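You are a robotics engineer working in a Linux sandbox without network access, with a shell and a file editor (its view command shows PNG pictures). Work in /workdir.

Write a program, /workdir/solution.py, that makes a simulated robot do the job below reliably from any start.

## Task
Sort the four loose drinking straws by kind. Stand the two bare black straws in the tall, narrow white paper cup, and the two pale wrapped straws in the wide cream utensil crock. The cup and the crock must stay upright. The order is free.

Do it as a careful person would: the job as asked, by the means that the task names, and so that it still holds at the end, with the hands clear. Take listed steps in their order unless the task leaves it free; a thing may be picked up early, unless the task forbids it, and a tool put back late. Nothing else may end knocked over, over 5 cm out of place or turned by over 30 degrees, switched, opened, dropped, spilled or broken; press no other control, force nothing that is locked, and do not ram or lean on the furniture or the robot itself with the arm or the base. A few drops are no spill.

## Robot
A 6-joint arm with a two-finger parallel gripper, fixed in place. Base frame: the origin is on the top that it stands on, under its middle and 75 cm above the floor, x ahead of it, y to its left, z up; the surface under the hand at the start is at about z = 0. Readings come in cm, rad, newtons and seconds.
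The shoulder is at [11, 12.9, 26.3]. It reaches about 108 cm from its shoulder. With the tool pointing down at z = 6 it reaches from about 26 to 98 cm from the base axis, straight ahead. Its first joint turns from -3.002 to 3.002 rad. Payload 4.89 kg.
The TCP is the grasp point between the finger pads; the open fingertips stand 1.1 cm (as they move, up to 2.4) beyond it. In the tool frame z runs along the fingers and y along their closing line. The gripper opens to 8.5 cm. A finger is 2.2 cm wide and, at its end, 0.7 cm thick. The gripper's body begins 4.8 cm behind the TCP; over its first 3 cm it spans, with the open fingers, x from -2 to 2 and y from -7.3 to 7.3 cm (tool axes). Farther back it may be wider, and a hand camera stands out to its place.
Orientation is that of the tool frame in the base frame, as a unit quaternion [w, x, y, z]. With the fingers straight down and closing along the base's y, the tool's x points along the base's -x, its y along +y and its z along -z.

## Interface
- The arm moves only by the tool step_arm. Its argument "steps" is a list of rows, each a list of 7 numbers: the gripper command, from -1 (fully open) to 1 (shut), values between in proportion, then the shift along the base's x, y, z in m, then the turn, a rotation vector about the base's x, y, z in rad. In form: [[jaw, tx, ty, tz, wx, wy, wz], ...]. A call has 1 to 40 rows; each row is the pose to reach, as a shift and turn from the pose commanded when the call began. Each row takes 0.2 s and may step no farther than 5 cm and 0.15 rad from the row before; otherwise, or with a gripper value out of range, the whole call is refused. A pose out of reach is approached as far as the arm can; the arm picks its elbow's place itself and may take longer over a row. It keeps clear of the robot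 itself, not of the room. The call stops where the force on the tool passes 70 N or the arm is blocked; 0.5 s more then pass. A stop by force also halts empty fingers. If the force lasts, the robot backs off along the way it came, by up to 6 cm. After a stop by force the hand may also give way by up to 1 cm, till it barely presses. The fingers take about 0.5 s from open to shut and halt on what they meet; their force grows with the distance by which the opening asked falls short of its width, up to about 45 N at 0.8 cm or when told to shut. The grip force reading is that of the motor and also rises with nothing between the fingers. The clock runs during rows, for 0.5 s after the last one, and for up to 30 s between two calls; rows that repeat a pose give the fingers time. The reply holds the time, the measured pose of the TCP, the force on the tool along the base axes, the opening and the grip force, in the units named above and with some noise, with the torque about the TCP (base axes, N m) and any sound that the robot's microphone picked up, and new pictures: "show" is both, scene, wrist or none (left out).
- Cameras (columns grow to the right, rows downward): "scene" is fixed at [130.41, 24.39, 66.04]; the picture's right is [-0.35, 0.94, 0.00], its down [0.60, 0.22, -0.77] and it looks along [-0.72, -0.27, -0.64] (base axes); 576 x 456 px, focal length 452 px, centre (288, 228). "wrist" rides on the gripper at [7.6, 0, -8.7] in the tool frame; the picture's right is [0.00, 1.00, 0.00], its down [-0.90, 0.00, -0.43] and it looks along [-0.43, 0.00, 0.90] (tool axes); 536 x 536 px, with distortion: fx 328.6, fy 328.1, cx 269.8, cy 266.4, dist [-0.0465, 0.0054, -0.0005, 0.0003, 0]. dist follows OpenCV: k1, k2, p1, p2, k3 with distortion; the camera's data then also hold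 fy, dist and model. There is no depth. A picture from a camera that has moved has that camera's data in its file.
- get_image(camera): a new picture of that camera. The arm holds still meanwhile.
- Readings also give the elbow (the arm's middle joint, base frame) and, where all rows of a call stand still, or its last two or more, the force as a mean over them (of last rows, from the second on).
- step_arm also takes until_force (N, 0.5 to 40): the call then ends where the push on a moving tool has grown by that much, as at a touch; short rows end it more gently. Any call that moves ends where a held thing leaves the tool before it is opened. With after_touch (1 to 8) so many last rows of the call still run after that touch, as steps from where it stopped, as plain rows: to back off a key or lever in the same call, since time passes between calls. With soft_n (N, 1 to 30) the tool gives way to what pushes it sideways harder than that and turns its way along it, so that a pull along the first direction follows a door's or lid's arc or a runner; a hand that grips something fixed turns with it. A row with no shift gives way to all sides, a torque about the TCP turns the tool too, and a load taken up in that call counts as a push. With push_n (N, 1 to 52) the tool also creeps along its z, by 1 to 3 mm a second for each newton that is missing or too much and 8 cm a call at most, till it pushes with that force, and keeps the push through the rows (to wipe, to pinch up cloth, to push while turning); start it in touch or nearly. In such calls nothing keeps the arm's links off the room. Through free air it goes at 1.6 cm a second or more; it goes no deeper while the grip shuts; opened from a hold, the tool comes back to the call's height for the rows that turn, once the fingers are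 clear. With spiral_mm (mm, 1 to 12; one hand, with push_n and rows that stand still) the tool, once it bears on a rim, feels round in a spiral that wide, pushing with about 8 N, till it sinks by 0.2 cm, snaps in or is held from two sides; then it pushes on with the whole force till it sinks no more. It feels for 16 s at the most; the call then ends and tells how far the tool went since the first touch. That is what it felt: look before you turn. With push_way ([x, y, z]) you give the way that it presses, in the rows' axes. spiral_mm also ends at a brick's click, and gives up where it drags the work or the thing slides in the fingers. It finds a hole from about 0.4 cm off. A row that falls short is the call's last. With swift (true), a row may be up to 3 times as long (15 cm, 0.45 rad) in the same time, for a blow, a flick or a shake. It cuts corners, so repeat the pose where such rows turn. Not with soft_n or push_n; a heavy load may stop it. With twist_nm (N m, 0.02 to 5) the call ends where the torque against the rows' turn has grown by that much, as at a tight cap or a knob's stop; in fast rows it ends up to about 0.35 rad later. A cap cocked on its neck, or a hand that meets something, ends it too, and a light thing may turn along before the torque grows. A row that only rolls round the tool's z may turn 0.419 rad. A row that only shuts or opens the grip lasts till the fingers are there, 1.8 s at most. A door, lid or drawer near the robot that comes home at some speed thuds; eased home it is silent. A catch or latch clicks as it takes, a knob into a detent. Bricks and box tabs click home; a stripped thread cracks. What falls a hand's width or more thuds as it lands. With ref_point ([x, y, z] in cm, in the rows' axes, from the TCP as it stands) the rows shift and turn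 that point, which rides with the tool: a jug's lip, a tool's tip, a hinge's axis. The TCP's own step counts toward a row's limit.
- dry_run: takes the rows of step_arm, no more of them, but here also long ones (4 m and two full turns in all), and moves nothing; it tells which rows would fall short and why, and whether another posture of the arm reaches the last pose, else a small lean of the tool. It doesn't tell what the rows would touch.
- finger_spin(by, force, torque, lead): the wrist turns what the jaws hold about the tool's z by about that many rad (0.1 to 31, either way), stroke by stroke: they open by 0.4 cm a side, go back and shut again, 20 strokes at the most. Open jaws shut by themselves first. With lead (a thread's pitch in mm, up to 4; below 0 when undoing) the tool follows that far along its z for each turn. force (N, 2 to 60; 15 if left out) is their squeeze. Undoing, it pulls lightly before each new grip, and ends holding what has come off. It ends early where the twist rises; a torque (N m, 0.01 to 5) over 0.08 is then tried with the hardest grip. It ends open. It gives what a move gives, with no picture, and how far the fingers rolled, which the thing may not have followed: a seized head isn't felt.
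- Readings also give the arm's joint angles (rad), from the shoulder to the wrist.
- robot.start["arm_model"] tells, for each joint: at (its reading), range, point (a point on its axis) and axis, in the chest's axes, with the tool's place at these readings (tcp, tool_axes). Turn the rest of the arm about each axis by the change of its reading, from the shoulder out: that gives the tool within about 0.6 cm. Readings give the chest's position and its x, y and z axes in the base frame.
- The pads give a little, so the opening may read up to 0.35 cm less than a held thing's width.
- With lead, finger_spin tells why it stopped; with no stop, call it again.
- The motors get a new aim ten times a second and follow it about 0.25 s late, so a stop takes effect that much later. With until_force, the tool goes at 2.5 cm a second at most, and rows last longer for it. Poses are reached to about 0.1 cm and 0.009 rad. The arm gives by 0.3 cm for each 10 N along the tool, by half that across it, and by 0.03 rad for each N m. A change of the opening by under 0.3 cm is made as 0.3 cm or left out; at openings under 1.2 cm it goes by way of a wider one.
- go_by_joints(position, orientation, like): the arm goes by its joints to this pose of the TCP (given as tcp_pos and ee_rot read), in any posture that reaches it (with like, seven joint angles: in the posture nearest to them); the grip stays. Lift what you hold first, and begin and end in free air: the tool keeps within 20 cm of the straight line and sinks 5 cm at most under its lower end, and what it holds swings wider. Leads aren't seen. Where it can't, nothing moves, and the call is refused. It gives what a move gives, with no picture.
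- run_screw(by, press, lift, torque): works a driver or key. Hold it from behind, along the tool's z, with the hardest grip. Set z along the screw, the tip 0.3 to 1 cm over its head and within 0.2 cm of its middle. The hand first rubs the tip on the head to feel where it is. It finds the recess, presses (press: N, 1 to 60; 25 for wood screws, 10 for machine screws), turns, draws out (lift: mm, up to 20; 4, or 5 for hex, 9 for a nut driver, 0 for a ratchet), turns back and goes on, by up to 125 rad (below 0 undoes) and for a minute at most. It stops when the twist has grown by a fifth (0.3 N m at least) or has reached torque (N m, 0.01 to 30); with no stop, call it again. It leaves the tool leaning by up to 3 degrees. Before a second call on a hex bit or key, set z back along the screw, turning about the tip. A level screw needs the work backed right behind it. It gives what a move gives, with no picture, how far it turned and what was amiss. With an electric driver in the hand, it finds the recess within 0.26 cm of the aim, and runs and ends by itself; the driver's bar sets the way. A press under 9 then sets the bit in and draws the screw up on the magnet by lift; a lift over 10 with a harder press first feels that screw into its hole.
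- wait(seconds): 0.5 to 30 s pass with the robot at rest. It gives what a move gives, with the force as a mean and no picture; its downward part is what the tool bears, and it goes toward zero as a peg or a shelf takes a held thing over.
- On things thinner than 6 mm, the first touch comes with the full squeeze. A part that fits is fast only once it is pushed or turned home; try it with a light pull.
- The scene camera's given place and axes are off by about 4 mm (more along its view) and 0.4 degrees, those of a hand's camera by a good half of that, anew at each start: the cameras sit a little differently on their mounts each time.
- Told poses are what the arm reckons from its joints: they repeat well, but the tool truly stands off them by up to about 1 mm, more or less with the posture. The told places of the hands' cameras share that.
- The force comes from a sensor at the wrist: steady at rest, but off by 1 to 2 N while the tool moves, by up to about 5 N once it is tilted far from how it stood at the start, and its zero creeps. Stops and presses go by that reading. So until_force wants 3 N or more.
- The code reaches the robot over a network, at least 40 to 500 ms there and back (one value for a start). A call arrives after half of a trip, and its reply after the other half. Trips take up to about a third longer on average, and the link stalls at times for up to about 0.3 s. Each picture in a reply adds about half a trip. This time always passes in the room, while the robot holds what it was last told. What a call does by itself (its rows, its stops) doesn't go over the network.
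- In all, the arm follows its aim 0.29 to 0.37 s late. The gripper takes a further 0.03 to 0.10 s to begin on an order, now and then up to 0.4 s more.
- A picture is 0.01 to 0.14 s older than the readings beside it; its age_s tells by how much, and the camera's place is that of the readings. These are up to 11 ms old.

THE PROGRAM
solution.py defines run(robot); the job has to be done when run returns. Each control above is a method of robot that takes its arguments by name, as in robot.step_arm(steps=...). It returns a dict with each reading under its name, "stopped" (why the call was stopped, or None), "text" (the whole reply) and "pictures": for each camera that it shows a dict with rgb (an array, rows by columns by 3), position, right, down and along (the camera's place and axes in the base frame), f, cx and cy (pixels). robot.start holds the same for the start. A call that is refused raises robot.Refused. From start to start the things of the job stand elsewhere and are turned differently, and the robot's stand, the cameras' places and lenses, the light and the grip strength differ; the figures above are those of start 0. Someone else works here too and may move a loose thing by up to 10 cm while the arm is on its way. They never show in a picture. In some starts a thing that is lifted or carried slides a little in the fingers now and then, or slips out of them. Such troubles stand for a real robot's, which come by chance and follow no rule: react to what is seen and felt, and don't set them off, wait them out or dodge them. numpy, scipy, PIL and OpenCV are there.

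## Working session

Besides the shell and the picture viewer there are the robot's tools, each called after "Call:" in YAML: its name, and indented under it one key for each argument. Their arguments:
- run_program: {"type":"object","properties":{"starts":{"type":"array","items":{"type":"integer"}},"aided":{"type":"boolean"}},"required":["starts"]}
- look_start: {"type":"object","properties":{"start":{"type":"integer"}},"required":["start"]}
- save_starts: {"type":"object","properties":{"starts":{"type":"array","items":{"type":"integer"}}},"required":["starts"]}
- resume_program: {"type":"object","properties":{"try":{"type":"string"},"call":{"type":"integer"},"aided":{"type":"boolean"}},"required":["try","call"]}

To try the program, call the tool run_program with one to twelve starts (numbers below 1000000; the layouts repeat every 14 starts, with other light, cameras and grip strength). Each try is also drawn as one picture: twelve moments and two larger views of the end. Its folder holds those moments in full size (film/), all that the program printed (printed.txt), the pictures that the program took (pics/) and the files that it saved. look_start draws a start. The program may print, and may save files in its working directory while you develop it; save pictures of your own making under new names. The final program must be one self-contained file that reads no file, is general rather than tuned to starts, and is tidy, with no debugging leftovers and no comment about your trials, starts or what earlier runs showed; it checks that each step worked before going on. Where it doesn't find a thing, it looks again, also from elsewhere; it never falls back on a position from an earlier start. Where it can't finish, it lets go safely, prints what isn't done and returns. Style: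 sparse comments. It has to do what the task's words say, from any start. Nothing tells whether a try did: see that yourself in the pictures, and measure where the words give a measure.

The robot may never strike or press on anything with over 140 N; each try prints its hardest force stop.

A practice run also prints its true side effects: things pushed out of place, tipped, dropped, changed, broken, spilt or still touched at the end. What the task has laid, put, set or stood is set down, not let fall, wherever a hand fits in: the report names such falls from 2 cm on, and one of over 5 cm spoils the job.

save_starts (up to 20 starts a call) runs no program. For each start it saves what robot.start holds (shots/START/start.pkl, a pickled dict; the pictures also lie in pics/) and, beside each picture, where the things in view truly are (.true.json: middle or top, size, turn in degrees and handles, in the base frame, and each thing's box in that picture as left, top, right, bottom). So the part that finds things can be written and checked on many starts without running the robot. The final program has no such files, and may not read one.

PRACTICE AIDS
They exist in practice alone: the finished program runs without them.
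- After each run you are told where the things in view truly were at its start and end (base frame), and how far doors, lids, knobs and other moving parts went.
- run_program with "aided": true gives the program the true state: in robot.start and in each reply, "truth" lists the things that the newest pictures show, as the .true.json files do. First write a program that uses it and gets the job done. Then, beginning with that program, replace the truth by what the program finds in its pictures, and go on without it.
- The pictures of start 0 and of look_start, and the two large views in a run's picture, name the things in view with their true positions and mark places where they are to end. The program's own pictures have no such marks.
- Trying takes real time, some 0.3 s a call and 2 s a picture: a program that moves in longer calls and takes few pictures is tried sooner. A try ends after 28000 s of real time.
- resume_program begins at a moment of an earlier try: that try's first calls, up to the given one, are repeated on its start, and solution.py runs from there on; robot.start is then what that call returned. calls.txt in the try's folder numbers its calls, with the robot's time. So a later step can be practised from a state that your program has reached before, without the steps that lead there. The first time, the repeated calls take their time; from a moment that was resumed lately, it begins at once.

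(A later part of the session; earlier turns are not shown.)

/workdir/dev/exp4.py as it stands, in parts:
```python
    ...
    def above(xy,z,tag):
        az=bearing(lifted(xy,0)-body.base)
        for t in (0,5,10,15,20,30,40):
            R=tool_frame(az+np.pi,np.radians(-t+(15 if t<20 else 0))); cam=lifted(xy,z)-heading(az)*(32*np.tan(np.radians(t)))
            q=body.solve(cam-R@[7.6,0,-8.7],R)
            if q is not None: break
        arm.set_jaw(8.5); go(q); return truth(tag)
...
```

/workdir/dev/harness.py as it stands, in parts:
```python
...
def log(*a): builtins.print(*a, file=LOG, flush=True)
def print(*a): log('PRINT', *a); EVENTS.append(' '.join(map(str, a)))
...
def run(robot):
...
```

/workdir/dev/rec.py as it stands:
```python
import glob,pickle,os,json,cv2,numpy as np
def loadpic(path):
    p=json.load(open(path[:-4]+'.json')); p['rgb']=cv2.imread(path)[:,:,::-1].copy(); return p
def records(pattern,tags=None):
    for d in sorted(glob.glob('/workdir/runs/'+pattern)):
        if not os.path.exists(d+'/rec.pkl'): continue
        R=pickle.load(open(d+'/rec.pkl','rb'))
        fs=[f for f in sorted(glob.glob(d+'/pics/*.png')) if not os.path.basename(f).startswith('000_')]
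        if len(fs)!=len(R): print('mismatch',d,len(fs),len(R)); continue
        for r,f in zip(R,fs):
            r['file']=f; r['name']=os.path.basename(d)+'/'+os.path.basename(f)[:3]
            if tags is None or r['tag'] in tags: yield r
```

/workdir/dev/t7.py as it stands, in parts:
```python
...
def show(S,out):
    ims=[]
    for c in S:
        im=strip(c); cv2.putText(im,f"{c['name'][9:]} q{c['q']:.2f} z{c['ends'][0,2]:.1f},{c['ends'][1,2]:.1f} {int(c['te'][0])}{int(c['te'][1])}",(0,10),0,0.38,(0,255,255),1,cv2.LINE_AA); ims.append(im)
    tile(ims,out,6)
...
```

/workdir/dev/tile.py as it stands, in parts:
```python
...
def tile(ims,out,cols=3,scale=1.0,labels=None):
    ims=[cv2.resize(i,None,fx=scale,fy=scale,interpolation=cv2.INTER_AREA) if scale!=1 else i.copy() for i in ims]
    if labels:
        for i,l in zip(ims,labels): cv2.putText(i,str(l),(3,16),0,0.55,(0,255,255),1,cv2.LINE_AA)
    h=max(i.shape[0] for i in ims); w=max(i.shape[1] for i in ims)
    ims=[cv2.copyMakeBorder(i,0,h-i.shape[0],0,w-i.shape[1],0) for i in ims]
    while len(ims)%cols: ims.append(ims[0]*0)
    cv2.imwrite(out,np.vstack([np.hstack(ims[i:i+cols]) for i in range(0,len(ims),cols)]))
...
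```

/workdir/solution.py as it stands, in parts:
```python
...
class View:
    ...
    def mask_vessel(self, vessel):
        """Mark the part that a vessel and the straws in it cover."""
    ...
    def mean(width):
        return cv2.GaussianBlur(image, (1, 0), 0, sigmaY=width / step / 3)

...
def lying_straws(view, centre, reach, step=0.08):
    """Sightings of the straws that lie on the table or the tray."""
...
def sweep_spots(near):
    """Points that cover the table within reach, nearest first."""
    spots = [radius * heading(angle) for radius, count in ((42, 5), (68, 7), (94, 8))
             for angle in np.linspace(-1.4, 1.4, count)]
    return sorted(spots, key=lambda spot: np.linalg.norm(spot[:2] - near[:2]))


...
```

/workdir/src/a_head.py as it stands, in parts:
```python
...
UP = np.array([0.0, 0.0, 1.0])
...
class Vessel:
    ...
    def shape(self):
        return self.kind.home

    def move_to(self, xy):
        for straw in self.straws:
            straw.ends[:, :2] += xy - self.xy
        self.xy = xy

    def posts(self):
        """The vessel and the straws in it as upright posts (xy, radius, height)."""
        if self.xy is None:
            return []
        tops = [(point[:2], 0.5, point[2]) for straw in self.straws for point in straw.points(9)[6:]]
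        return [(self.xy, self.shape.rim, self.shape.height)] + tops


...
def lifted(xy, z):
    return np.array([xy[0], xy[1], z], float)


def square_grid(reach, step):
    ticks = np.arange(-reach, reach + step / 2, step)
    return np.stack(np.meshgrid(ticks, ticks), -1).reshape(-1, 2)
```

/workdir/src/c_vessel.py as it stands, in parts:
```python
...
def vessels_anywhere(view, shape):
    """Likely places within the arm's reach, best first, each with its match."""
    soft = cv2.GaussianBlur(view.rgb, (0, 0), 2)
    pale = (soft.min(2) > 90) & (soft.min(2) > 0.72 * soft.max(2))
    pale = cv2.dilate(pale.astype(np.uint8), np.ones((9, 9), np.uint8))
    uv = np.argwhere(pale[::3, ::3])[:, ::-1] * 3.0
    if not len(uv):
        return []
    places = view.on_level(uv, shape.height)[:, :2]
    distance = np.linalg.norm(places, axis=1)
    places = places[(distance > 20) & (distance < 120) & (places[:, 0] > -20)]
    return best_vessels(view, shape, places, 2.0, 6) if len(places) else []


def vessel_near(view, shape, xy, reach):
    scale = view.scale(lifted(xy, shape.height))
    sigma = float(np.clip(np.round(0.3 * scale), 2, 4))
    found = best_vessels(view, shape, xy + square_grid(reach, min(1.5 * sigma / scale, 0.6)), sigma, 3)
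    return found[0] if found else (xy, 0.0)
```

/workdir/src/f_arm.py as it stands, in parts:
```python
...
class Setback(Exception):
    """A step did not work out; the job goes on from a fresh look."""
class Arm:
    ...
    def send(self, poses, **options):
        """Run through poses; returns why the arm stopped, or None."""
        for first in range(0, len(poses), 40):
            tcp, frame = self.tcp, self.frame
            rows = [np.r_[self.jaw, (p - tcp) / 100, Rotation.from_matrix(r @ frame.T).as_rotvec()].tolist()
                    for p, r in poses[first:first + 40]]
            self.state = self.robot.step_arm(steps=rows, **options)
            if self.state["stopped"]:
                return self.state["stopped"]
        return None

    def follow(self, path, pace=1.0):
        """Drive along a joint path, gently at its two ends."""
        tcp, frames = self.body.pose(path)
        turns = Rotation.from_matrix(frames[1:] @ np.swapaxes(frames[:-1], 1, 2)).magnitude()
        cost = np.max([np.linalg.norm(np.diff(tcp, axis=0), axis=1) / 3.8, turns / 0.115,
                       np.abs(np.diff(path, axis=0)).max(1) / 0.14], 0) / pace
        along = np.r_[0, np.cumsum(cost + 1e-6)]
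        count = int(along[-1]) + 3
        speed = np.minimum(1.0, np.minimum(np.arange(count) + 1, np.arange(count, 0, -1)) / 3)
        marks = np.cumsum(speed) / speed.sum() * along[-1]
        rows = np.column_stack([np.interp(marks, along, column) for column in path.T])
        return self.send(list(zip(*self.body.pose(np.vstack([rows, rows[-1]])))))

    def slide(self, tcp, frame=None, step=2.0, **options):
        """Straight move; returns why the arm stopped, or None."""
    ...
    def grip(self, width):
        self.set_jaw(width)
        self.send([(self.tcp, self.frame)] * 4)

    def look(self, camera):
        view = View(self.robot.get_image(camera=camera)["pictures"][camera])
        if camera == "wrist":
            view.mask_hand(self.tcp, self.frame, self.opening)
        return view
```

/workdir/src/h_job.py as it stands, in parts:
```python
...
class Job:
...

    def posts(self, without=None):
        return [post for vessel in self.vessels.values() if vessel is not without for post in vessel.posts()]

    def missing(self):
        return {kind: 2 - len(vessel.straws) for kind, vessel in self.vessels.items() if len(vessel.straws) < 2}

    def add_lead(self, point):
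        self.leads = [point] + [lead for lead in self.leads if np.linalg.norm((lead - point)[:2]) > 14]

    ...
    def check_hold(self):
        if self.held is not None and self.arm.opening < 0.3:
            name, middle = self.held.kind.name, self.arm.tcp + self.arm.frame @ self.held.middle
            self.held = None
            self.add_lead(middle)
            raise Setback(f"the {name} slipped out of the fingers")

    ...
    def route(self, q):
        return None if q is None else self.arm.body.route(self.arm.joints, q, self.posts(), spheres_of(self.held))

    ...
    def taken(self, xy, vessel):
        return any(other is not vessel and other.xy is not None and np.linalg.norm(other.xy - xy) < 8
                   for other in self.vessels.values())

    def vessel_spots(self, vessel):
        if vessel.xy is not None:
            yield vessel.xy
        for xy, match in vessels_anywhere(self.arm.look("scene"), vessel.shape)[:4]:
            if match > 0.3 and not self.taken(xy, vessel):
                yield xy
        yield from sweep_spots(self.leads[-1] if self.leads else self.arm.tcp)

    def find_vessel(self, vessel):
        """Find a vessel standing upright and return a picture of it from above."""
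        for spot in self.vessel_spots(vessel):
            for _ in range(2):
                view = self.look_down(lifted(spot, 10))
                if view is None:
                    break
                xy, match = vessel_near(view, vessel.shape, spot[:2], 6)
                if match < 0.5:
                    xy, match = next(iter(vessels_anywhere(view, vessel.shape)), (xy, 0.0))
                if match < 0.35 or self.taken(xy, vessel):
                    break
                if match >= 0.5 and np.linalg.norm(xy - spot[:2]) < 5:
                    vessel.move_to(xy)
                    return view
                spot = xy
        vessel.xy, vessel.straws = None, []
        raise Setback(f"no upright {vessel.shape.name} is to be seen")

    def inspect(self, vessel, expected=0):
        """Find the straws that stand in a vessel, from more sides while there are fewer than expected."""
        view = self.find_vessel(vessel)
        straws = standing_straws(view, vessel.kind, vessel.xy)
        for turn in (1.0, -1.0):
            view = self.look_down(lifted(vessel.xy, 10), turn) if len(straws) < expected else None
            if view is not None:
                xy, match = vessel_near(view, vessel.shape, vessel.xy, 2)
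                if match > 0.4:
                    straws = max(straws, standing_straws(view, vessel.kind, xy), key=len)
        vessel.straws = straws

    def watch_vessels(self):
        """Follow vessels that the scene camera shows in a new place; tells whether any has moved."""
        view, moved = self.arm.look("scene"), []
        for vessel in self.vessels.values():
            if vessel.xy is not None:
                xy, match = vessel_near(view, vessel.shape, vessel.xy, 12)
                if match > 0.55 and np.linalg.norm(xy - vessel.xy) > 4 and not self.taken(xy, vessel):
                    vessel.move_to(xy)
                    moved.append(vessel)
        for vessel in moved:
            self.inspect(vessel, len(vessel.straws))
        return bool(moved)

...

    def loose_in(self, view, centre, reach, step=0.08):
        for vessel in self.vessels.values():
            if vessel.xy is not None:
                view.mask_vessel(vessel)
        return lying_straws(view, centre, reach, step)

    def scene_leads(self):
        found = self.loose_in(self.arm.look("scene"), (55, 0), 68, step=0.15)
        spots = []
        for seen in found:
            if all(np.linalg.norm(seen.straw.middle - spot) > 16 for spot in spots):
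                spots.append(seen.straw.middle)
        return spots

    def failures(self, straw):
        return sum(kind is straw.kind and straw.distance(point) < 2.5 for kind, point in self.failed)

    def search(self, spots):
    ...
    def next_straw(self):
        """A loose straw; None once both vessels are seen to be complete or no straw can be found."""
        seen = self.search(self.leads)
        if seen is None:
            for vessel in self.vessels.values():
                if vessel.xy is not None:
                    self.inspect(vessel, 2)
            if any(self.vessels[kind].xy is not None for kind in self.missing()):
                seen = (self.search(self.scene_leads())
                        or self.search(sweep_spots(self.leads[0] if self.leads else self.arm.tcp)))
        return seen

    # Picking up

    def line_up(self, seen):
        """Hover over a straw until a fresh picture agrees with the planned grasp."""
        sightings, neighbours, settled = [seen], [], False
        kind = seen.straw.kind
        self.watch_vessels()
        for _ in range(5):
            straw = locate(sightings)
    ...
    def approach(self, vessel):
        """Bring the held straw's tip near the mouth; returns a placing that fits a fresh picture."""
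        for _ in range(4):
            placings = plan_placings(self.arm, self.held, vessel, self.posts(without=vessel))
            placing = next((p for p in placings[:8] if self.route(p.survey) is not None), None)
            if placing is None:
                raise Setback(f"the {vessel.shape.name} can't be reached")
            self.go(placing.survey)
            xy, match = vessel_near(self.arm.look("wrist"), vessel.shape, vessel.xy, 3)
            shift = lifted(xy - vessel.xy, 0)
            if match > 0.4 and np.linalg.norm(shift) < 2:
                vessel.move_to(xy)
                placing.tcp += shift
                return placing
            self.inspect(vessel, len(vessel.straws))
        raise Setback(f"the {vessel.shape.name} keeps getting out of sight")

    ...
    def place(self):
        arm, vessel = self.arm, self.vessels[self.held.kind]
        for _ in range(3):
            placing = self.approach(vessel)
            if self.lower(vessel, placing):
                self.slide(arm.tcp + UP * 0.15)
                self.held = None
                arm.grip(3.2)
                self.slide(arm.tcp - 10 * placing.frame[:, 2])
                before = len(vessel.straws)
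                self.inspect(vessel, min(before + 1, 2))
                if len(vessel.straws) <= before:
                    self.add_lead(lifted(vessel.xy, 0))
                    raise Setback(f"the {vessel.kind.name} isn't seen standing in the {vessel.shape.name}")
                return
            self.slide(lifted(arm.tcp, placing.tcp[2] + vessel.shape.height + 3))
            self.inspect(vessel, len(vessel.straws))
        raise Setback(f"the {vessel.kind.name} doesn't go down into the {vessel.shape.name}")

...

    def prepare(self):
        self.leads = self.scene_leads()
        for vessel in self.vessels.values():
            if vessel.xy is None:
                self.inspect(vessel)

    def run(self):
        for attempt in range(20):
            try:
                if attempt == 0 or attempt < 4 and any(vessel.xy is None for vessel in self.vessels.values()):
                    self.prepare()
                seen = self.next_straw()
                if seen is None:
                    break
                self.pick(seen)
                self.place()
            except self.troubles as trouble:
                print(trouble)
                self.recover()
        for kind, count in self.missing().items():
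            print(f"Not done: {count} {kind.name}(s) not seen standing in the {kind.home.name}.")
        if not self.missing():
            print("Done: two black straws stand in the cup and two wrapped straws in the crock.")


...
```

View /workdir/runs/010_start47/film.png

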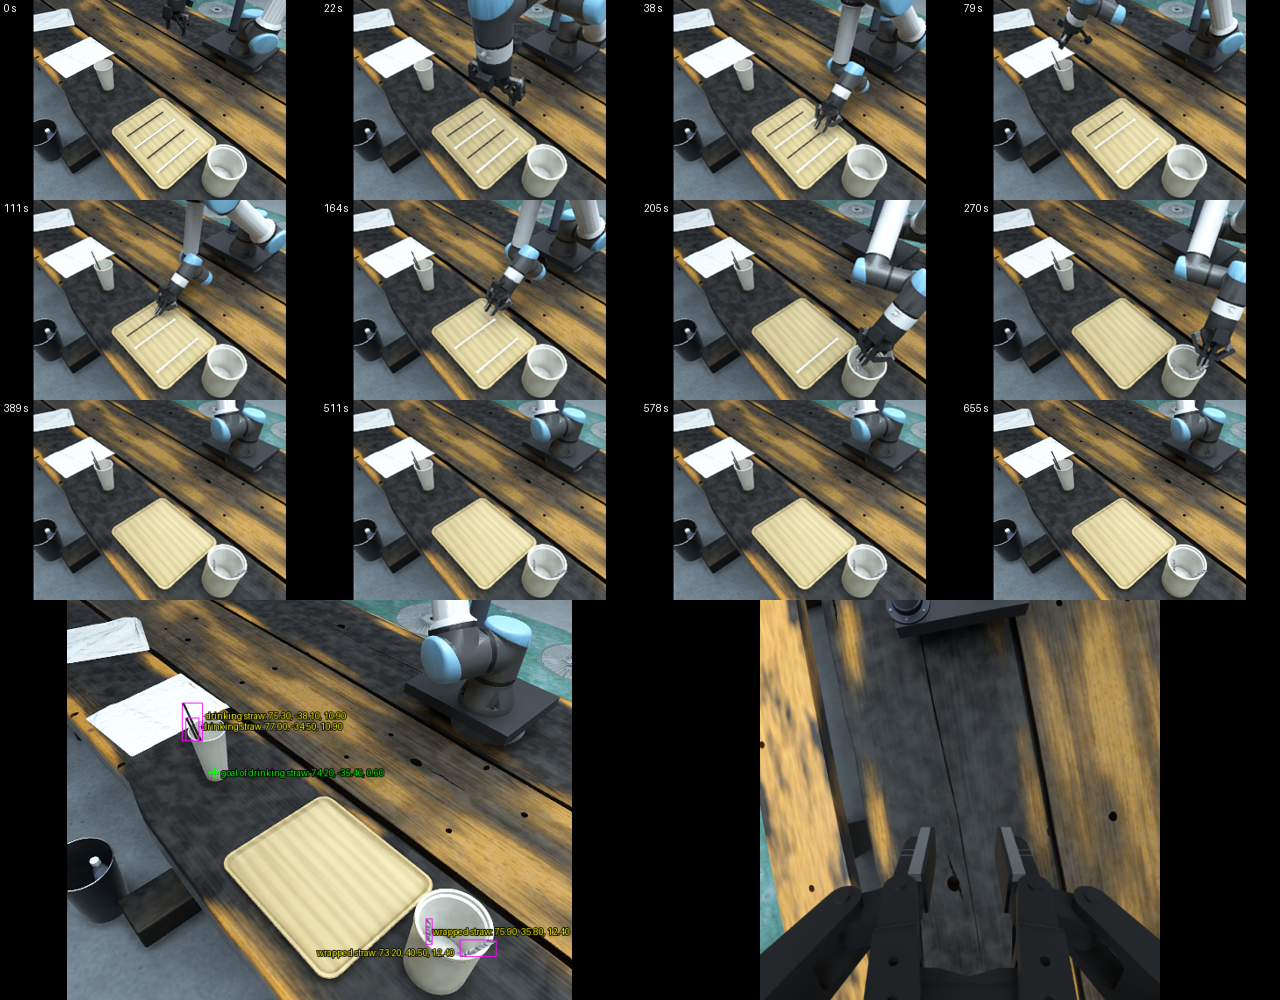

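```bash
cd /workdir && python - <<'EOF'
s=open('src/f_arm.py').read()
old=s[s.index("        for first in range(0, len(poses), 40):"):s.index("    def follow")]
new='''        tcp, frame = self.tcp, self.frame
        for first in range(0, len(poses), 40):
            batch = poses[first:first + 40]
            rows = [np.r_[self.jaw, (p - tcp) / 100, Rotation.from_matrix(r @ frame.T).as_rotvec()].tolist()
                    for p, r in batch]
            self.state = self.robot.step_arm(steps=rows, **options)
            if self.state["stopped"]:
                return self.state["stopped"]
            tcp, frame = batch[-1]
        return None

'''
s=s.replace(old,new)
s=s.replace("def follow(self, path, pace=1.0):","def follow(self, path):").replace("/ 0.14], 0) / pace","/ 0.14], 0)")
open('src/f_arm.py','w').write(s)

s=open('src/a_head.py').read()
s=s.replace('''def square_grid(''','''def in_reach(places):
    distance = np.linalg.norm(places[..., :2], axis=-1)
    return (distance > 22) & (distance < 120) & (places[..., 0] > -5)


def square_grid(''')
open('src/a_head.py','w').write(s)
s=open('src/c_vessel.py').read()
s=s.replace('''    distance = np.linalg.norm(places, axis=1)
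    places = places[(distance > 20) & (distance < 120) & (places[:, 0] > -20)]
''','''    places = places[in_reach(places)]
''')
open('src/c_vessel.py','w').write(s)

s=open('src/h_job.py').read()
s=s.replace("        yield from sweep_spots(self.leads[-1] if self.leads else self.arm.tcp)\n",
            "        yield from sweep_spots([*self.leads, *self.scene_leads(), self.arm.tcp][0])\n")
s=s.replace('''        """Find a vessel standing upright and return a picture of it from above."""''','''        """Find a vessel standing upright; returns a picture of it from above, or None."""''')
s=s.replace('''        raise Setback(f"no upright {vessel.shape.name} is to be seen")
''','''        print(f"no upright {vessel.shape.name} is to be seen")
        return None
''')
s=s.replace('''        view = self.find_vessel(vessel)
''','''        view = self.find_vessel(vessel)
        if view is None:
            return
''')
old=s[s.index("    def loose_in"):s.index("    def failures")]
new='''    def loose_in(self, view, centre, reach, step=0.08):
        for vessel in self.located():
            view.mask_vessel(vessel)
        return [seen for seen in lying_straws(view, centre, reach, step) if in_reach(seen.straw.middle)]

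    def scene_leads(self):
        """Middles of the groups of straws that the scene camera seems to show."""
        found = self.loose_in(self.arm.look("scene"), (55, 0), 68, step=0.15)
        middles = np.array([seen.straw.middle for seen in found])
        spots = []
        while len(middles):
            near = np.linalg.norm(middles - middles[0], axis=1) < 23
            spots.append(middles[near].mean(0))
            middles = middles[~near]
        return spots

'''
s=s.replace(old,new)
s=s.replace('''    def posts(self, without=None):
        return [post for vessel in self.vessels.values() if vessel is not without for post in vessel.posts()]
''','''    def located(self):
        return [vessel for vessel in self.vessels.values() if vessel.xy is not None]

    def posts(self, without=None):
        return [post for vessel in self.located() if vessel is not without for post in vessel.posts()]
''')
s=s.replace('''        return any(other is not vessel and other.xy is not None and np.linalg.norm(other.xy - xy) < 8
                   for other in self.vessels.values())
''','''        return any(other is not vessel and np.linalg.norm(other.xy - xy) < 10 for other in self.located())
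''')
s=s.replace('''        for vessel in self.vessels.values():
            if vessel.xy is not None:
                xy, match = vessel_near(view, vessel.shape, vessel.xy, 12)
                if match > 0.55 and np.linalg.norm(xy - vessel.xy) > 4 and not self.taken(xy, vessel):
                    vessel.move_to(xy)
                    moved.append(vessel)
''','''        for vessel in self.located():
            xy, match = vessel_near(view, vessel.shape, vessel.xy, 12)
            if match > 0.55 and np.linalg.norm(xy - vessel.xy) > 4 and not self.taken(xy, vessel):
                vessel.move_to(xy)
                moved.append(vessel)
''')
old=s[s.index("        seen = self.search(self.leads)"):s.index("    # Picking up")]
new='''        seen = self.search(self.leads)
        if seen is None:
            for vessel in self.vessels.values():
                self.inspect(vessel, 2 if self.leads else 0)
            if any(vessel.kind in self.missing() for vessel in self.located()):
                seen = self.search(self.scene_leads()) or self.search(sweep_spots([*self.leads, self.arm.tcp][0]))
        return seen

'''
s=s.replace(old,new)
s=s.replace('''        for _ in range(4):
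            placings =''','''        for _ in range(4):
            if vessel.xy is None:
                break
            placings =''')
s=s.replace('keeps getting out of sight','is out of sight')
s=s.replace("self.add_lead(lifted(vessel.xy, 0))","self.add_lead(placing.tcp)")
old=s[s.index("    def prepare"):s.index("                seen = self.next_straw()")]
new='''    def run(self):
        for _ in range(20):
            try:
'''
s=s.replace(old,new)
open('src/h_job.py','w').write(s)
s=open('src/a_head.py').read()
s=s.replace('''        if self.xy is None:
            return []
''','')
open('src/a_head.py','w').write(s)
EOF
cat > dev/sab1.py <<'EOF'
def SABOTAGE(job):
    rng = np.random.default_rng(int(abs(job.arm.tcp.sum()) * 1000))
    arm = job.arm; st = dict(n=0); which = set(rng.choice(5, 2, replace=False) + 1)
    def drop(tag):
        log('SAB drop', tag, arm.tcp.round(1)); EVENTS.append('drop ' + tag)
        arm.grip(1.6); arm.grip(0)
    pick0, go0, lower0 = job.pick, job.go, job.lower
    def pick(seen):
        st['mode'] = None; pick0(seen); st['n'] += 1
        if st['n'] in which:
            st['mode'] = rng.choice(['top', 'carry', 'carry', 'over'])
            if st['mode'] == 'top': drop('top'); job.check_hold()
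    def go(q):
        if job.held is not None and st.get('mode') == 'carry':
            st['mode'] = None; path = job.route(q); f = rng.uniform(0.2, 1.0)
            arm.follow(path[:max(2, int(len(path) * f))]); drop(f'carry{f:.1f}'); job.check_hold()
        go0(q)
    def lower(vessel, placing):
        if st.get('mode') == 'over':
            st['mode'] = None; job.slide(placing.tcp + UP * rng.uniform(5, 17), placing.frame); drop('over'); job.check_hold()
        return lower0(vessel, placing)
    job.pick, job.go, job.lower = pick, go, lower
EOF
cat src/*.py dev/harness.py dev/sab1.py > solution.py && python -c "import ast;ast.parse(open('solution.py').read())"
```

```text
(no output)
```

Call:
run_program:
  starts: [47,3,12,18,34,35,36,37,38,41]
  aided: true

```text
start 47: the program ran to its end; ended at 340 s after 134 calls; force stops 0; side effects: none; picture: runs/011_start47/film.png
truly, at the start (base frame, cm): drinking straw middle [75.0, -2.0, 0.9], turned -180.0 degrees; paper cup top [74.2, -35.4, 0.6], turned 2.0 degrees; drinking straw middle [75.0, 12.0, 0.9], turned -180.0 degrees; wrapped straw middle [75.0, 5.0, 0.9], turned -180.0 degrees; wrapped straw middle [75.0, 19.0, 0.9], turned -180.0 degrees; paper cup middle [74.2, -35.4, 7.3], turned 2.0 degrees
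truly, at the end (base frame, cm): drinking straw middle [74.3, -37.8, 10.5], turned -45.0 degrees; paper cup top [74.2, -35.3, 0.6], turned 2.0 degrees; drinking straw middle [75.8, -37.8, 10.9], turned -59.0 degrees; wrapped straw middle [73.0, 40.5, 12.4], turned 69.0 degrees; wrapped straw middle [75.8, 35.8, 12.3], turned -17.0 degrees; paper cup middle [74.2, -35.3, 7.3], turned 2.0 degrees
drop carry0.9 | the black straw slipped out of the fingers | drop over | the black straw slipped out of the fingers | DONE

start 3: the program ran to its end; ended at 294 s after 152 calls; force stops 0; side effects: none; picture: runs/011_start3/film.png
truly, at the start (base frame, cm): drinking straw middle [45.2, -25.5, 0.9], turned 135.0 degrees; paper cup top [17.9, -55.8, 0.6], turned 75.0 degrees; drinking straw middle [55.1, -15.6, 0.9], turned 135.0 degrees; wrapped straw middle [50.1, -20.6, 0.9], turned 135.0 degrees; wrapped straw middle [60.0, -10.7, 0.9], turned 135.0 degrees; bamboo tray middle [51.9, -17.4, 0.8], turned 45.0 degrees; paper cup middle [17.9, -55.8, 7.3], turned 75.0 degrees
truly, at the end (base frame, cm): drinking straw middle [16.4, -58.2, 10.9], turned 58.0 degrees; paper cup top [17.9, -55.7, 0.6], turned 75.0 degrees; drinking straw middle [19.6, -58.1, 10.8], turned 129.0 degrees; wrapped straw middle [94.0, 2.0, 12.3], turned 138.0 degrees; wrapped straw middle [93.6, 8.3, 12.4], turned 63.0 degrees; paper cup middle [17.9, -55.7, 7.3], turned 75.0 degrees
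drop top | the wrapped straw slipped out of the fingers | drop carry0.9 | the wrapped straw slipped out of the fingers | DONE

start 12: the program ran to its end; ended at 327 s after 149 calls; force stops 0; side effects: none; picture: runs/011_start12/film.png
truly, at the start (base frame, cm): drinking straw middle [45.0, -45.6, 0.9], turned 180.0 degrees; paper cup top [39.5, -78.6, 0.6], turned -47.0 degrees; drinking straw middle [45.0, -31.6, 0.9], turned 180.0 degrees; wrapped straw middle [45.0, -38.6, 0.9], turned 180.0 degrees; wrapped straw middle [45.0, -24.6, 0.9], turned 180.0 degrees; bamboo tray middle [44.0, -35.1, 0.8], turned 90.0 degrees
truly, at the end (base frame, cm): drinking straw middle [42.0, -79.8, 10.8], turned 155.0 degrees; paper cup top [39.5, -78.6, 0.6], turned -47.0 degrees; drinking straw middle [38.7, -81.3, 10.8], turned 78.0 degrees; wrapped straw middle [58.7, 3.8, 12.3], turned 152.0 degrees; wrapped straw middle [57.4, 9.5, 12.3], turned -126.0 degrees; paper cup middle [39.5, -78.6, 7.3], turned -47.0 degrees
drop top | the black straw slipped out of the fingers | drop top | the black straw slipped out of the fingers | DONE

start 18: the program ran to its end; ended at 392 s after 179 calls; force stops 0; side effects: none; picture: runs/011_start18/film.png
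truly, at the start (base frame, cm): drinking straw middle [50.0, -34.8, 0.9], turned -180.0 degrees; drinking straw middle [50.0, -20.8, 0.9], turned -180.0 degrees; wrapped straw middle [50.0, -27.8, 0.9], turned -180.0 degrees; wrapped straw middle [50.0, -13.8, 0.9], turned -180.0 degrees; paper cup middle [39.1, -73.2, 7.3], turned -67.0 degrees; bamboo tray middle [49.0, -24.3, 0.8], turned 90.0 degrees
truly, at the end (base frame, cm): drinking straw middle [38.3, -76.0, 10.9], turned 72.0 degrees; paper cup top [39.1, -73.2, 0.6], turned -67.0 degrees; drinking straw middle [41.8, -74.4, 10.9], turned 153.0 degrees; wrapped straw middle [54.8, 4.5, 12.4], turned 146.0 degrees; wrapped straw middle [51.1, 11.2, 12.4], turned -93.0 degrees; paper cup middle [39.1, -73.2, 7.3], turned -67.0 degrees
drop carry0.8 | the black straw slipped out of the fingers | drop carry0.6 | the black straw slipped out of the fingers | DONE

start 34: the program ran to its end; ended at 324 s after 163 calls; force stops 0; side effects: none; picture: runs/011_start34/film.png
truly, at the start (base frame, cm): drinking straw middle [50.1, -20.6, 0.9], turned 135.0 degrees; paper cup top [23.6, -51.2, 0.6], turned -116.0 degrees; drinking straw middle [60.0, -10.7, 0.9], turned 135.0 degrees; wrapped straw middle [55.0, -15.7, 0.9], turned 135.0 degrees; wrapped straw middle [64.9, -5.8, 0.9], turned 135.0 degrees; bamboo tray middle [56.8, -12.5, 0.8], turned 45.0 degrees; paper cup middle [23.6, -51.2, 7.3], turned -116.0 degrees
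truly, at the end (base frame, cm): drinking straw middle [22.4, -53.9, 10.9], turned 66.0 degrees; paper cup top [23.6, -51.1, 0.6], turned -116.0 degrees; drinking straw middle [25.5, -53.4, 10.9], turned 130.0 degrees; wrapped straw middle [88.8, 21.2, 12.3], turned 47.0 degrees; wrapped straw middle [90.4, 15.7, 12.4], turned 154.0 degrees; paper cup middle [23.6, -51.1, 7.3], turned -116.0 degrees
drop carry0.5 | the wrapped straw slipped out of the fingers | the fingers closed to 1.5 cm, not on one wrapped straw | drop top | the wrapped straw slipped out of the fingers | DONE

start 35: the program ran to its end; ended at 269 s after 130 calls; force stops 0; side effects: none; picture: runs/011_start35/film.png
truly, at the start (base frame, cm): drinking straw middle [75.0, -3.2, 0.9], turned -180.0 degrees; paper cup top [82.5, -20.5, 0.6], turned -28.0 degrees; drinking straw middle [75.0, 10.8, 0.9], turned -180.0 degrees; wrapped straw middle [75.0, 3.8, 0.9], turned -180.0 degrees; wrapped straw middle [75.0, 17.8, 0.9], turned -180.0 degrees; bamboo tray middle [74.0, 7.3, 0.8], turned 90.0 degrees; utensil crock middle [65.3, 42.6, 8.0], turned 77.0 degrees; paper cup middle [82.5, -20.5, 7.3], turned -28.0 degrees
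truly, at the end (base frame, cm): drinking straw middle [83.5, -17.8, 10.8], turned 67.0 degrees; paper cup top [82.4, -20.5, 0.6], turned -28.0 degrees; drinking straw middle [84.6, -19.8, 10.4], turned 35.0 degrees; wrapped straw middle [69.5, 42.6, 12.3], turned 7.0 degrees; paper cup middle [82.4, -20.5, 7.3], turned -28.0 degrees
drop carry0.6 | the black straw slipped out of the fingers | drop over | the wrapped straw slipped out of the fingers | DONE

start 36: the program ran to its end; ended at 532 s after 241 calls; force stops 0; side effects: paper cup tipped; paper cup was pushed out of place; picture: runs/011_start36/film.png
truly, at the start (base frame, cm): drinking straw middle [69.4, 15.5, 0.9], turned -180.0 degrees; drinking straw middle [69.4, 29.5, 0.9], turned -180.0 degrees; wrapped straw middle [69.4, 22.5, 0.9], turned -180.0 degrees; wrapped straw middle [69.4, 36.5, 0.9], turned -180.0 degrees; paper cup middle [61.6, -9.3, 7.3], turned -155.0 degrees
truly, at the end (base frame, cm): drinking straw middle [68.8, 14.7, 0.9], turned 174.0 degrees; paper cup top [64.4, -11.6, 3.0], turned -134.0 degrees; drinking straw middle [59.0, -15.3, 0.3], turned -42.0 degrees; wrapped straw middle [56.6, 65.9, 12.3], turned 133.0 degrees; wrapped straw middle [63.8, 63.4, 12.5], turned 6.0 degrees
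drop carry0.4 | the black straw slipped out of the fingers | drop over | the black straw slipped out of the fingers | TRUE MOVE paper cup [61.6 -9.3  7.3] [ 69.4 -16.    3.7] | the black straw isn't where it was | HELD OFF [-0.52  0.85  0.38] | HELD OFF [-0.63  0.91  0.35] | HELD OFF [-0.84  0.77  0.41] | HELD OFF [-0.96  0.9   0.34] | HELD OFF [-0.87  0.89  0.42] | HELD OFF [-0.89  0.92  0.42] | HELD OFF [-0.83  0.84  0.39] | HELD OFF [-0.86  0.81  0.45] | HELD OFF [-0.99  0.78  0.46] | HELD OFF [-1.2   0.81  0.38] | HELD OFF [-1.2   0.81  0.38] | HELD OFF [-1.16  0.85  0.34] | HELD OFF [-1.38  0.88  0.44] | HELD OFF [-1.33  0.9   0.38] | no upright paper cup is to be seen | the paper cup is out of sight | no upright paper cup is to be seen | Not done: 2 black straw(s) not seen standing in the paper cup.

start 37: the program ran to its end; ended at 832 s after 409 calls; force stops 0; side effects: none; picture: runs/011_start37/film.png
truly, at the start (base frame, cm): drinking straw middle [50.0, -19.7, 0.9], turned 180.0 degrees; drinking straw middle [50.0, -5.7, 0.9], turned 180.0 degrees; wrapped straw middle [50.0, -12.7, 0.9], turned 180.0 degrees; wrapped straw middle [50.0, 1.3, 0.9], turned 180.0 degrees; bamboo tray middle [49.0, -9.2, 0.8], turned 90.0 degrees; paper cup middle [44.6, -36.6, 7.3], turned -147.0 degrees
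truly, at the end (base frame, cm): drinking straw middle [44.8, -39.4, 10.9], turned 96.0 degrees; drinking straw middle [46.7, -24.1, 0.9], turned 169.0 degrees; wrapped straw middle [43.3, 48.6, 12.4], turned -71.0 degrees; wrapped straw middle [47.9, 45.0, 12.4], turned -164.0 degrees
drop carry0.5 | the black straw slipped out of the fingers | the fingers closed to 0.0 cm, not on one black straw | the fingers closed to 0.0 cm, not on one black straw | the fingers closed to 0.0 cm, not on one black straw | the fingers closed to 0.0 cm, not on one black straw | the fingers closed to 0.0 cm, not on one black straw | the fingers closed to 0.0 cm, not on one black straw | the black straw isn't where it was | the black straw isn't where it was | the black straw isn't where it was | the black straw isn't where it was | Not done: 1 black straw(s) not seen standing in the paper cup.

start 38: the program ran to its end; ended at 302 s after 154 calls; force stops 0; side effects: none; picture: runs/011_start38/film.png
truly, at the start (base frame, cm): drinking straw middle [50.0, -47.5, 0.9], turned -180.0 degrees; drinking straw middle [50.0, -33.5, 0.9], turned -180.0 degrees; wrapped straw middle [50.0, -40.5, 0.9], turned -180.0 degrees; wrapped straw middle [50.0, -26.5, 0.9], turned -180.0 degrees; bamboo tray middle [49.0, -37.0, 0.8], turned 90.0 degrees; utensil crock middle [46.1, -5.4, 8.0], turned 139.0 degrees
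truly, at the end (base frame, cm): drinking straw middle [29.1, -85.1, 10.9], turned 41.0 degrees; paper cup top [31.1, -82.8, 0.6], turned -53.0 degrees; drinking straw middle [30.7, -85.2, 10.5], turned -133.0 degrees; wrapped straw middle [49.1, -8.6, 12.4], turned 135.0 degrees; wrapped straw middle [50.5, -4.6, 12.4], turned -162.0 degrees; paper cup middle [31.1, -82.8, 7.3], turned -53.0 degrees
drop carry0.7 | the black straw slipped out of the fingers | drop top | the wrapped straw slipped out of the fingers | DONE

start 41: the program ran to its end; ended at 235 s after 115 calls; force stops 0; side effects: none; picture: runs/011_start41/film.png
truly, at the start (base frame, cm): drinking straw middle [53.5, -44.5, 0.9], turned -180.0 degrees; drinking straw middle [53.5, -30.5, 0.9], turned -180.0 degrees; wrapped straw middle [53.5, -37.5, 0.9], turned -180.0 degrees; wrapped straw middle [53.5, -23.5, 0.9], turned -180.0 degrees; utensil crock middle [44.8, 19.4, 8.0], turned 28.0 degrees; bamboo tray middle [52.5, -34.0, 0.8], turned 90.0 degrees
truly, at the end (base frame, cm): drinking straw middle [37.8, -76.9, 10.9], turned 79.0 degrees; paper cup top [38.3, -74.0, 0.6], turned 121.0 degrees; drinking straw middle [37.1, -76.9, 10.9], turned 79.0 degrees; wrapped straw middle [49.0, 18.5, 12.4], turned 164.0 degrees; wrapped straw middle [45.9, 23.7, 12.4], turned -94.0 degrees; paper cup middle [38.3, -74.0, 7.3], turned 121.0 degrees
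drop over | the black straw slipped out of the fingers | DONE
```

```bash
cd /workdir && grep -n -B12 -A22 "SAB drop over" runs/011_start36/log.txt | cut -c1-190; echo ------; grep -n -A36 "SAB drop" runs/011_start37/log.txt | grep -v vessel_near | cut -c1-190
```

```text
62-t116 look#21 scene watch_vessels tcp [62.8 20.8 11.4] open 2.64
63-     vessel_near utensil crock [59.4 63. ] -> [59.6 62.4] 0.80
64-     vessel_near paper cup [61.6 -9.3] -> [62.2 -9.3] 0.76
65-t116 look#22 wrist line_up tcp [62.8 20.8 11.4] open 2.64
66-     lying_straws [('b', [64.7, 12.3], 1.0, 2), ('b', [71.0, 15.7], 0.97, 1)]
67-     plan_grasp pinch [62.8  20.11  2.02] cost 0.3 q [ 0.42  0.68  1.71  2.21  2.37 -1.32]
68-     feel True left [0.03 0.01 0.45] [-0.9, 1.1, 0.3]
69-t126 look#23 wrist pick tcp [62.6 21.   3.2] open 0.6
70-     plan_placings n 87 cost 0.2 z [ 0.36 -0.42 -0.83]
71-t138 look#24 wrist approach tcp [56.3 -3.1 37.2] open 0.6
72-     held off [-0.13  0.02  0.25]
73-     vessel_near paper cup [61.6 -9.3] -> [61.7 -9.3] 0.67
74:SAB drop over [ 63.6 -11.5  24.6]
75-PRINT the black straw slipped out of the fingers
76-t152 look#25 wrist look_down:search tcp [ 69.2 -12.5  40.2] open 8.52
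77-PRINT TRUE MOVE paper cup [61.6 -9.3  7.3] [ 69.4 -16.    3.7]
78-     lying_straws [('w', [69.3, 22.4], 0.99, 2), ('b', [69.7, 15.3], 1.0, 1), ('b', [59.1, -15.3], 1.0, 2)]
79-t152 look#26 scene watch_vessels tcp [ 69.2 -12.5  40.2] open 8.52
80-     vessel_near utensil crock [59.4 63. ] -> [59.6 62.4] 0.80
81-     vessel_near paper cup [61.7 -9.3] -> [ 73.9 -11.8] 0.24
82-     plan_grasp pinch [ 64.6  -20.28   0.81] cost 1.0 q [-0.59  0.98  0.98  1.15  1.47  0.09]
83-t157 look#27 scene watch_vessels tcp [ 65.4 -20.8  10.9] open 2.64
84-     vessel_near utensil crock [59.4 63. ] -> [59.6 62.4] 0.80
85-     vessel_near paper cup [61.7 -9.3] -> [ 73.9 -11.8] 0.25
86-t157 look#28 wrist line_up tcp [ 65.4 -20.8  10.9] open 2.64
87-     lying_straws []
88-PRINT the black straw isn't where it was
89-t165 look#29 wrist look_down:search tcp [71.9  8.2 40.1] open 8.52
90-     lying_straws [('b', [69.7, 15.5], 1.0, 1)]
91-t165 look#30 scene watch_vessels tcp [71.9  8.2 40.1] open 8.52
92-     vessel_near utensil crock [59.4 63. ] -> [59.6 62.4] 0.80
93-     vessel_near paper cup [61.7 -9.3] -> [ 73.9 -11.9] 0.23
94-     plan_grasp pinch [62.18 15.47  0.9 ] cost 2.6 q [ 0.1   0.69  2.32  3.82  1.72 -3.  ]
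95-t173 look#31 scene watch_vessels tcp [61.3 15.5 11.1] open 2.64
96-     vessel_near utensil crock [59.4 63. ] -> [59.6 62.4] 0.80
------
28:SAB drop carry0.5 [ 52.7 -17.9  29.7]
29-PRINT the black straw slipped out of the fingers
30-t49 look#11 wrist look_down:search tcp [ 52.6 -18.6  40.2] open 8.47
31-     lying_straws [('w', [49.0, -12.6], 1.0, 1), ('w', [49.9, 1.2], 1.0, 2), ('b', [49.9, -20.4], 0.89, 2), ('b', [47.2, -21.7], 0.88, 2)]
32-t49 look#12 scene watch_vessels tcp [ 52.6 -18.6  40.2] open 8.47
35-     plan_grasp pinch [57.36  1.31  0.71] cost 0.4 q [-0.17  0.77  1.4   1.36  1.7  -0.12]
36-t53 look#13 scene watch_vessels tcp [58.3  1.3 10.7] open 2.59
39-t53 look#14 wrist line_up tcp [58.3  1.3 10.7] open 2.59
40-     lying_straws [('w', [50.3, 1.3], 1.0, 1), ('w', [47.8, -12.6], 1.0, 1)]
41-     plan_grasp pinch [57.31  1.33  0.78] cost 0.1 q [-0.17  0.77  1.41  1.36  1.7  -0.12]
42-     feel True left [0.04 0.02 1.39] [-0.5, 1.9, 2.2]
43-t63 look#15 wrist pick tcp [58.3  1.4  3.1] open 0.63
44-     plan_placings n 86 cost 0.2 z [ 0.52  0.09 -0.85]
45-t72 look#16 wrist approach tcp [35.7 42.8 40. ] open 0.63
46-     held off [-0.19 -0.   -0.1 ]
48-     feel False left [-0.01  0.   -0.04] [1.2, -0.5, 0.1]
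49-t78 look#17 wrist lower tcp [46.8 44.6 32. ] open 0.63
50-     held off [-0.14 -0.03 -0.15]
52-     feel True left [0.02 0.05 1.61] [1.2, -0.3, 0.2]
53-t93 look#18 wrist look_down:find_vessel tcp [47.7 48.7 40.1] open 8.51
55-     standing_straws [([[45.7, 44.3, 1.0], [49.8, 45.5, 24.1]], 0.99)]
56-t98 look#19 wrist look_down:search tcp [ 54.7 -15.2  40.2] open 8.51
57-     lying_straws [('w', [49.2, -12.6], 1.0, 1), ('b', [49.9, -20.5], 0.89, 2), ('b', [47.2, -21.7], 0.88, 2)]
58-t98 look#20 scene watch_vessels tcp [ 54.7 -15.2  40.2] open 8.51
61-     plan_grasp pinch [ 57.3  -20.42   0.8 ] cost 0.3 q [-0.47  0.82  1.31  1.37  1.91 -0.34]
62-t103 look#21 scene watch_vessels tcp [ 58.3 -20.3  10.9] open 2.63
```

```bash
cd /workdir && cat > dev/show.py <<'EOF'
import sys; sys.path.insert(0,'/workdir/dev')
from rec import *; from tile import tile
R=list(records(sys.argv[1])); idx=[int(a) for a in sys.argv[4:]]
tile([cv2.imread(R[i-1]['file']) for i in idx],'/workdir/dev/t.png',int(sys.argv[2]),float(sys.argv[3]),[f"{i} {R[i-1]['tag']}" for i in idx])
for i in idx: print(i,[(t['name'][0],t['centre'],t['yaw'],t['tilt'],t['foot_top_z']) for t in R[i-1]['truth'] if 'straw' in t['name'] and 'centre' in t])
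EOF
echo
```

```text
(no output)
```

```bash
cd /workdir && python dev/show.py 011_start36 4 0.7 23 24 25 26 && cp dev/t.png dev/u.png && grep -E "look#.*(pick|line_up|search)|PRINT|lying|plan_grasp|feel" runs/011_start37/log.txt | sed -n 28,75p | cut -c1-170; python dev/show.py 011_start37 4 0.7 11 22
```

```text
23 [('d', [69.4, 15.5, 0.9], -180.0, 0, [0.6, 1.2]), ('d', [64.6, 12.9, 1.8], 104.0, 63, [1.1, 2.5]), ('w', [69.4, 22.1, 0.9], -180.0, 70, [0.5, 1.4]), ('w', [63.8, 63.4, 12.5], 6.0, 77, [0.9, 24.0])]
24 [('d', [69.4, 15.5, 0.9], -180.0, 0, [0.6, 1.2]), ('d', [56.2, -3.1, 28.7], -47.0, 86, [18.3, 39.1]), ('w', [69.4, 22.1, 0.9], -180.0, 70, [0.5, 1.4]), ('w', [63.8, 63.4, 12.5], 6.0, 77, [0.9, 24.0])]
25 [('d', [69.4, 15.5, 0.9], -180.0, 0, [0.6, 1.2]), ('d', [59.0, -15.3, 0.3], -42.0, 124, [-0.1, 0.7]), ('w', [69.4, 22.1, 0.9], -180.0, 70, [0.5, 1.4]), ('w', [63.8, 63.4, 12.5], 6.0, 77, [0.9, 24.0])]
26 [('d', [69.4, 15.5, 0.9], -180.0, 0, [0.6, 1.2]), ('d', [59.0, -15.3, 0.3], -42.0, 124, [-0.1, 0.7]), ('w', [69.4, 22.1, 0.9], -180.0, 70, [0.5, 1.4]), ('w', [63.8, 63.4, 12.5], 6.0, 77, [0.9, 24.0])]
t112 look#23 wrist pick tcp [ 58.4 -20.4   3.1] open 0.59
     feel False left [-0.01  0.04 -0.01] [0.8, -0.2, -0.1]
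     feel True left [ 0.01 -0.06  1.79] [1.0, -0.7, 1.5]
t146 look#27 wrist look_down:search tcp [ 54.2 -20.6  40.2] open 8.51
     lying_straws [('w', [49.2, -12.6], 1.0, 1), ('b', [46.6, -24.2], 1.0, 2)]
     plan_grasp pinch [ 53.91 -25.58   0.89] cost 0.7 q [-0.6   0.81  1.32  1.36  1.87 -0.29]
t150 look#30 wrist line_up tcp [ 54.8 -25.7  11. ] open 2.59
     lying_straws [('w', [47.1, -12.5], 1.0, 1), ('b', [46.6, -24.2], 0.99, 2)]
     plan_grasp pinch [ 54.07 -25.59   1.1 ] cost 0.5 q [-0.6   0.81  1.32  1.35  1.87 -0.29]
     feel True left [-0.02  0.04  2.31] [-0.7, 1.8, 2.4]
PRINT the fingers closed to 0.0 cm, not on one black straw
t166 look#31 wrist look_down:search tcp [ 53.3 -20.8  40.1] open 8.51
     lying_straws [('w', [49.9, -12.7], 1.0, 2), ('b', [46.6, -24.2], 1.0, 2)]
     plan_grasp pinch [ 57.35 -12.7    0.82] cost 0.3 q [-0.37  0.79  1.37  1.37  1.83 -0.25]
t170 look#34 wrist line_up tcp [ 58.3 -12.7  10.9] open 2.63
     lying_straws [('w', [49.9, -12.6], 1.0, 2), ('b', [46.3, -23.9], 1.0, 1)]
     plan_grasp pinch [ 57.28 -12.67   0.78] cost 0.1 q [-0.37  0.79  1.37  1.37  1.84 -0.26]
     feel True left [ 0.04 -0.01  1.38] [-0.6, 1.3, 1.8]
t180 look#35 wrist pick tcp [ 58.3 -12.7   3.1] open 0.63
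     feel False left [-0.07 -0.02 -0.04] [0.7, -0.4, 0.0]
     feel True left [0.03 0.04 1.53] [0.6, 0.3, 0.8]
t216 look#39 wrist look_down:search tcp [ 53.7 -20.8  40.2] open 8.51
     lying_straws [('b', [46.6, -24.2], 1.0, 2)]
     plan_grasp pinch [ 53.86 -25.53   0.89] cost 4.7 q [-0.6   0.81  1.33  1.36  1.87 -0.29]
t221 look#42 wrist line_up tcp [ 54.8 -25.8  11. ] open 2.55
     lying_straws [('b', [46.6, -24.2], 1.0, 2)]
     plan_grasp pinch [ 53.94 -25.57   0.98] cost 4.5 q [-0.6   0.81  1.32  1.36  1.87 -0.29]
     feel True left [0.01 0.01 2.33] [-1.5, 2.0, 2.7]
PRINT the fingers closed to 0.0 cm, not on one black straw
t236 look#43 wrist look_down:search tcp [ 51.7 -27.2  40.2] open 8.51
     lying_straws [('b', [46.6, -24.2], 1.0, 2)]
     plan_grasp pinch [ 39.36 -22.85   0.9 ] cost 5.6 q [-1.47  0.34  2.81  3.27  0.81  1.75]
t244 look#46 wrist line_up tcp [ 38.9 -23.   11.9] open 2.63
     lying_straws [('b', [46.8, -24.2], 0.99, 2)]
     plan_grasp pinch [ 39.46 -22.86   1.04] cost 4.6 q [-1.47  0.32  2.8   3.25  0.81  1.75]
     feel False left [ 0.26 -0.06 10.  ] [1.4, -1.0, -0.6]
PRINT the fingers closed to 0.0 cm, not on one black straw
t262 look#47 wrist look_down:search tcp [ 51.7 -27.3  40.1] open 8.51
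     lying_straws [('b', [46.6, -24.2], 0.99, 2)]
     plan_grasp pinch [ 53.9  -25.57   0.99] cost 8.7 q [-0.6   0.81  1.32  1.36  1.87 -0.29]
t266 look#50 wrist line_up tcp [ 54.8 -25.7  11.1] open 2.55
     lying_straws [('b', [46.6, -24.2], 1.0, 2)]
     plan_grasp pinch [ 53.97 -25.6    1.07] cost 8.5 q [-0.6   0.81  1.32  1.36  1.87 -0.29]
     feel True left [ 0.02 -0.03  2.31] [-0.7, 1.9, 2.4]
PRINT the fingers closed to 0.0 cm, not on one black straw
t282 look#51 wrist look_down:search tcp [ 51.7 -27.2  40.2] open 8.51
     lying_straws [('b', [46.6, -24.2], 0.99, 2)]
     lying_straws [('b', [46.8, -23.4], 0.99, 2), ('b', [71.8, -46.8], 0.97, 2)]
11 [('d', [50.0, -20.4, 0.9], -180.0, 131, [0.5, 1.3]), ('d', [47.3, -21.6, 1.4], 155.0, 75, [0.5, 2.2]), ('w', [50.0, -12.6, 0.9], 180.0, 8, [0.6, 1.3]), ('w', [50.0, 1.3, 0.9], 180.0, 0, [0.6, 1.3])]
22 [('d', [50.0, -20.4, 0.9], -180.0, 131, [0.5, 1.3]), ('d', [47.3, -21.6, 1.4], 155.0, 74, [0.5, 2.2]), ('w', [50.0, -12.6, 0.9], 180.0, 8, [0.6, 1.3]), ('w', [47.9, 45.0, 12.4], -164.0, 76, [0.9, 23.9])]
```

View /workdir/dev/u.png

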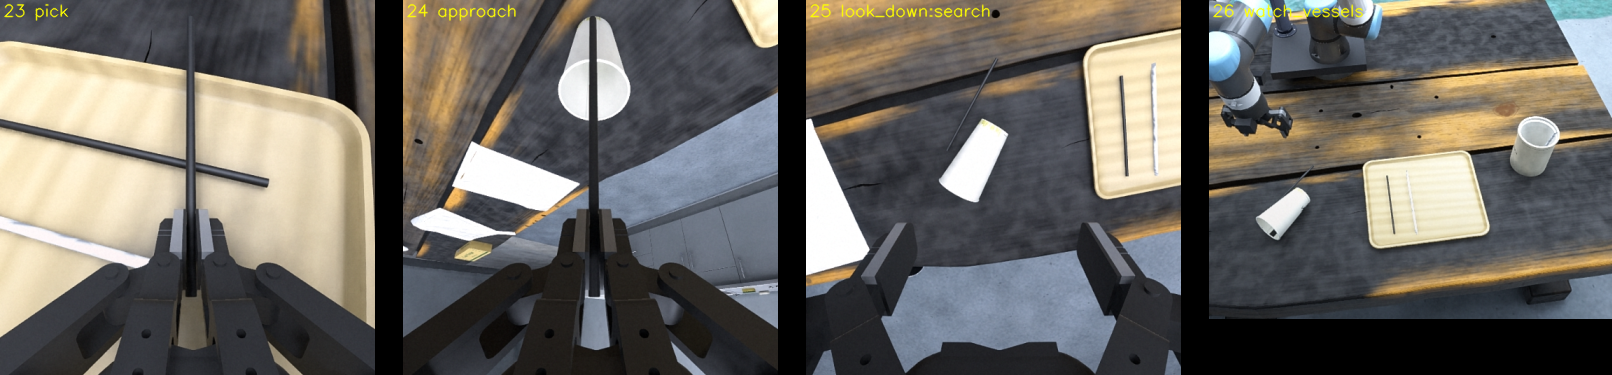

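```bash
cd /workdir && grep -n get_image runs/011_start37/calls.txt | sed -n 46p; cat > /tmp/x.py <<'EOF'


def run(robot):
    print(list(robot.start.keys()))
    r = robot.wait(seconds=0.5)
    print(r['tcp_pos'], r['joint angles'])
    for z in (-0.01, -0.04, -0.08):
        print(robot.dry_run(steps=[[0, 0, 0, z, 0, 0, 0]])['text'][:400])
EOF
cp /tmp/x.py solution.py
```

```text
133:133 244.0 s get_image
```

Call:
resume_program:
  try: "011_start37"
  call: 132
  aided: true

```text
start 37: the program ran to its end; ended at 245 s after 4 calls; force stops 0; side effects: none; picture: runs/012_start37/film.png
truly, at the start (base frame, cm): drinking straw middle [50.0, -19.7, 0.9], turned 180.0 degrees; drinking straw middle [50.0, -5.7, 0.9], turned 180.0 degrees; wrapped straw middle [50.0, -12.7, 0.9], turned 180.0 degrees; wrapped straw middle [50.0, 1.3, 0.9], turned 180.0 degrees; bamboo tray middle [49.0, -9.2, 0.8], turned 90.0 degrees; paper cup middle [44.6, -36.6, 7.3], turned -147.0 degrees
truly, at the end (base frame, cm): drinking straw middle [44.8, -39.4, 10.9], turned 96.0 degrees; drinking straw middle [46.7, -24.1, 0.9], turned 169.0 degrees; wrapped straw middle [43.3, 48.6, 12.4], turned -71.0 degrees; wrapped straw middle [47.9, 45.0, 12.4], turned -164.0 degrees; paper cup middle [44.6, -36.5, 7.3], turned -147.0 degrees; bamboo tray middle [49.0, -9.2, 0.8], turned 90.0 degrees
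['stopped', 'text', 'time_s', 'tcp_pos', 'ee_rot', 'ft_force', 'torque', 'opening', 'grip_force', 'joint angles', 'elbow', 'chest position', 'chest axes', 'taken', 'truth', 'pictures', 'arm_model']
[38.94, -22.97, 11.87] [-1.438, 0.255, 0.0, 2.777, 3.154, 0.836, 1.707]
would fall short: row 1 (row 1: the arm would meet the robot's body; short by 0.6 cm and 0.0 rad; no clear posture reaches the last pose from here; it does with the tool turned by [0.192, 0.017, 0.175] rad about the base axes)
would fall short: row 1 (row 1: the arm would meet the robot's body; short by 3.6 cm and 0.0 rad; no clear posture reaches the last pose from here; it does with the tool turned by [0.192, 0.017, 0.175] rad about the base axes)
would fall short: row 1 (row 1: the arm would meet the robot's body; short by 7.6 cm and 0.0 rad; another posture of the arm reaches the last pose)
```

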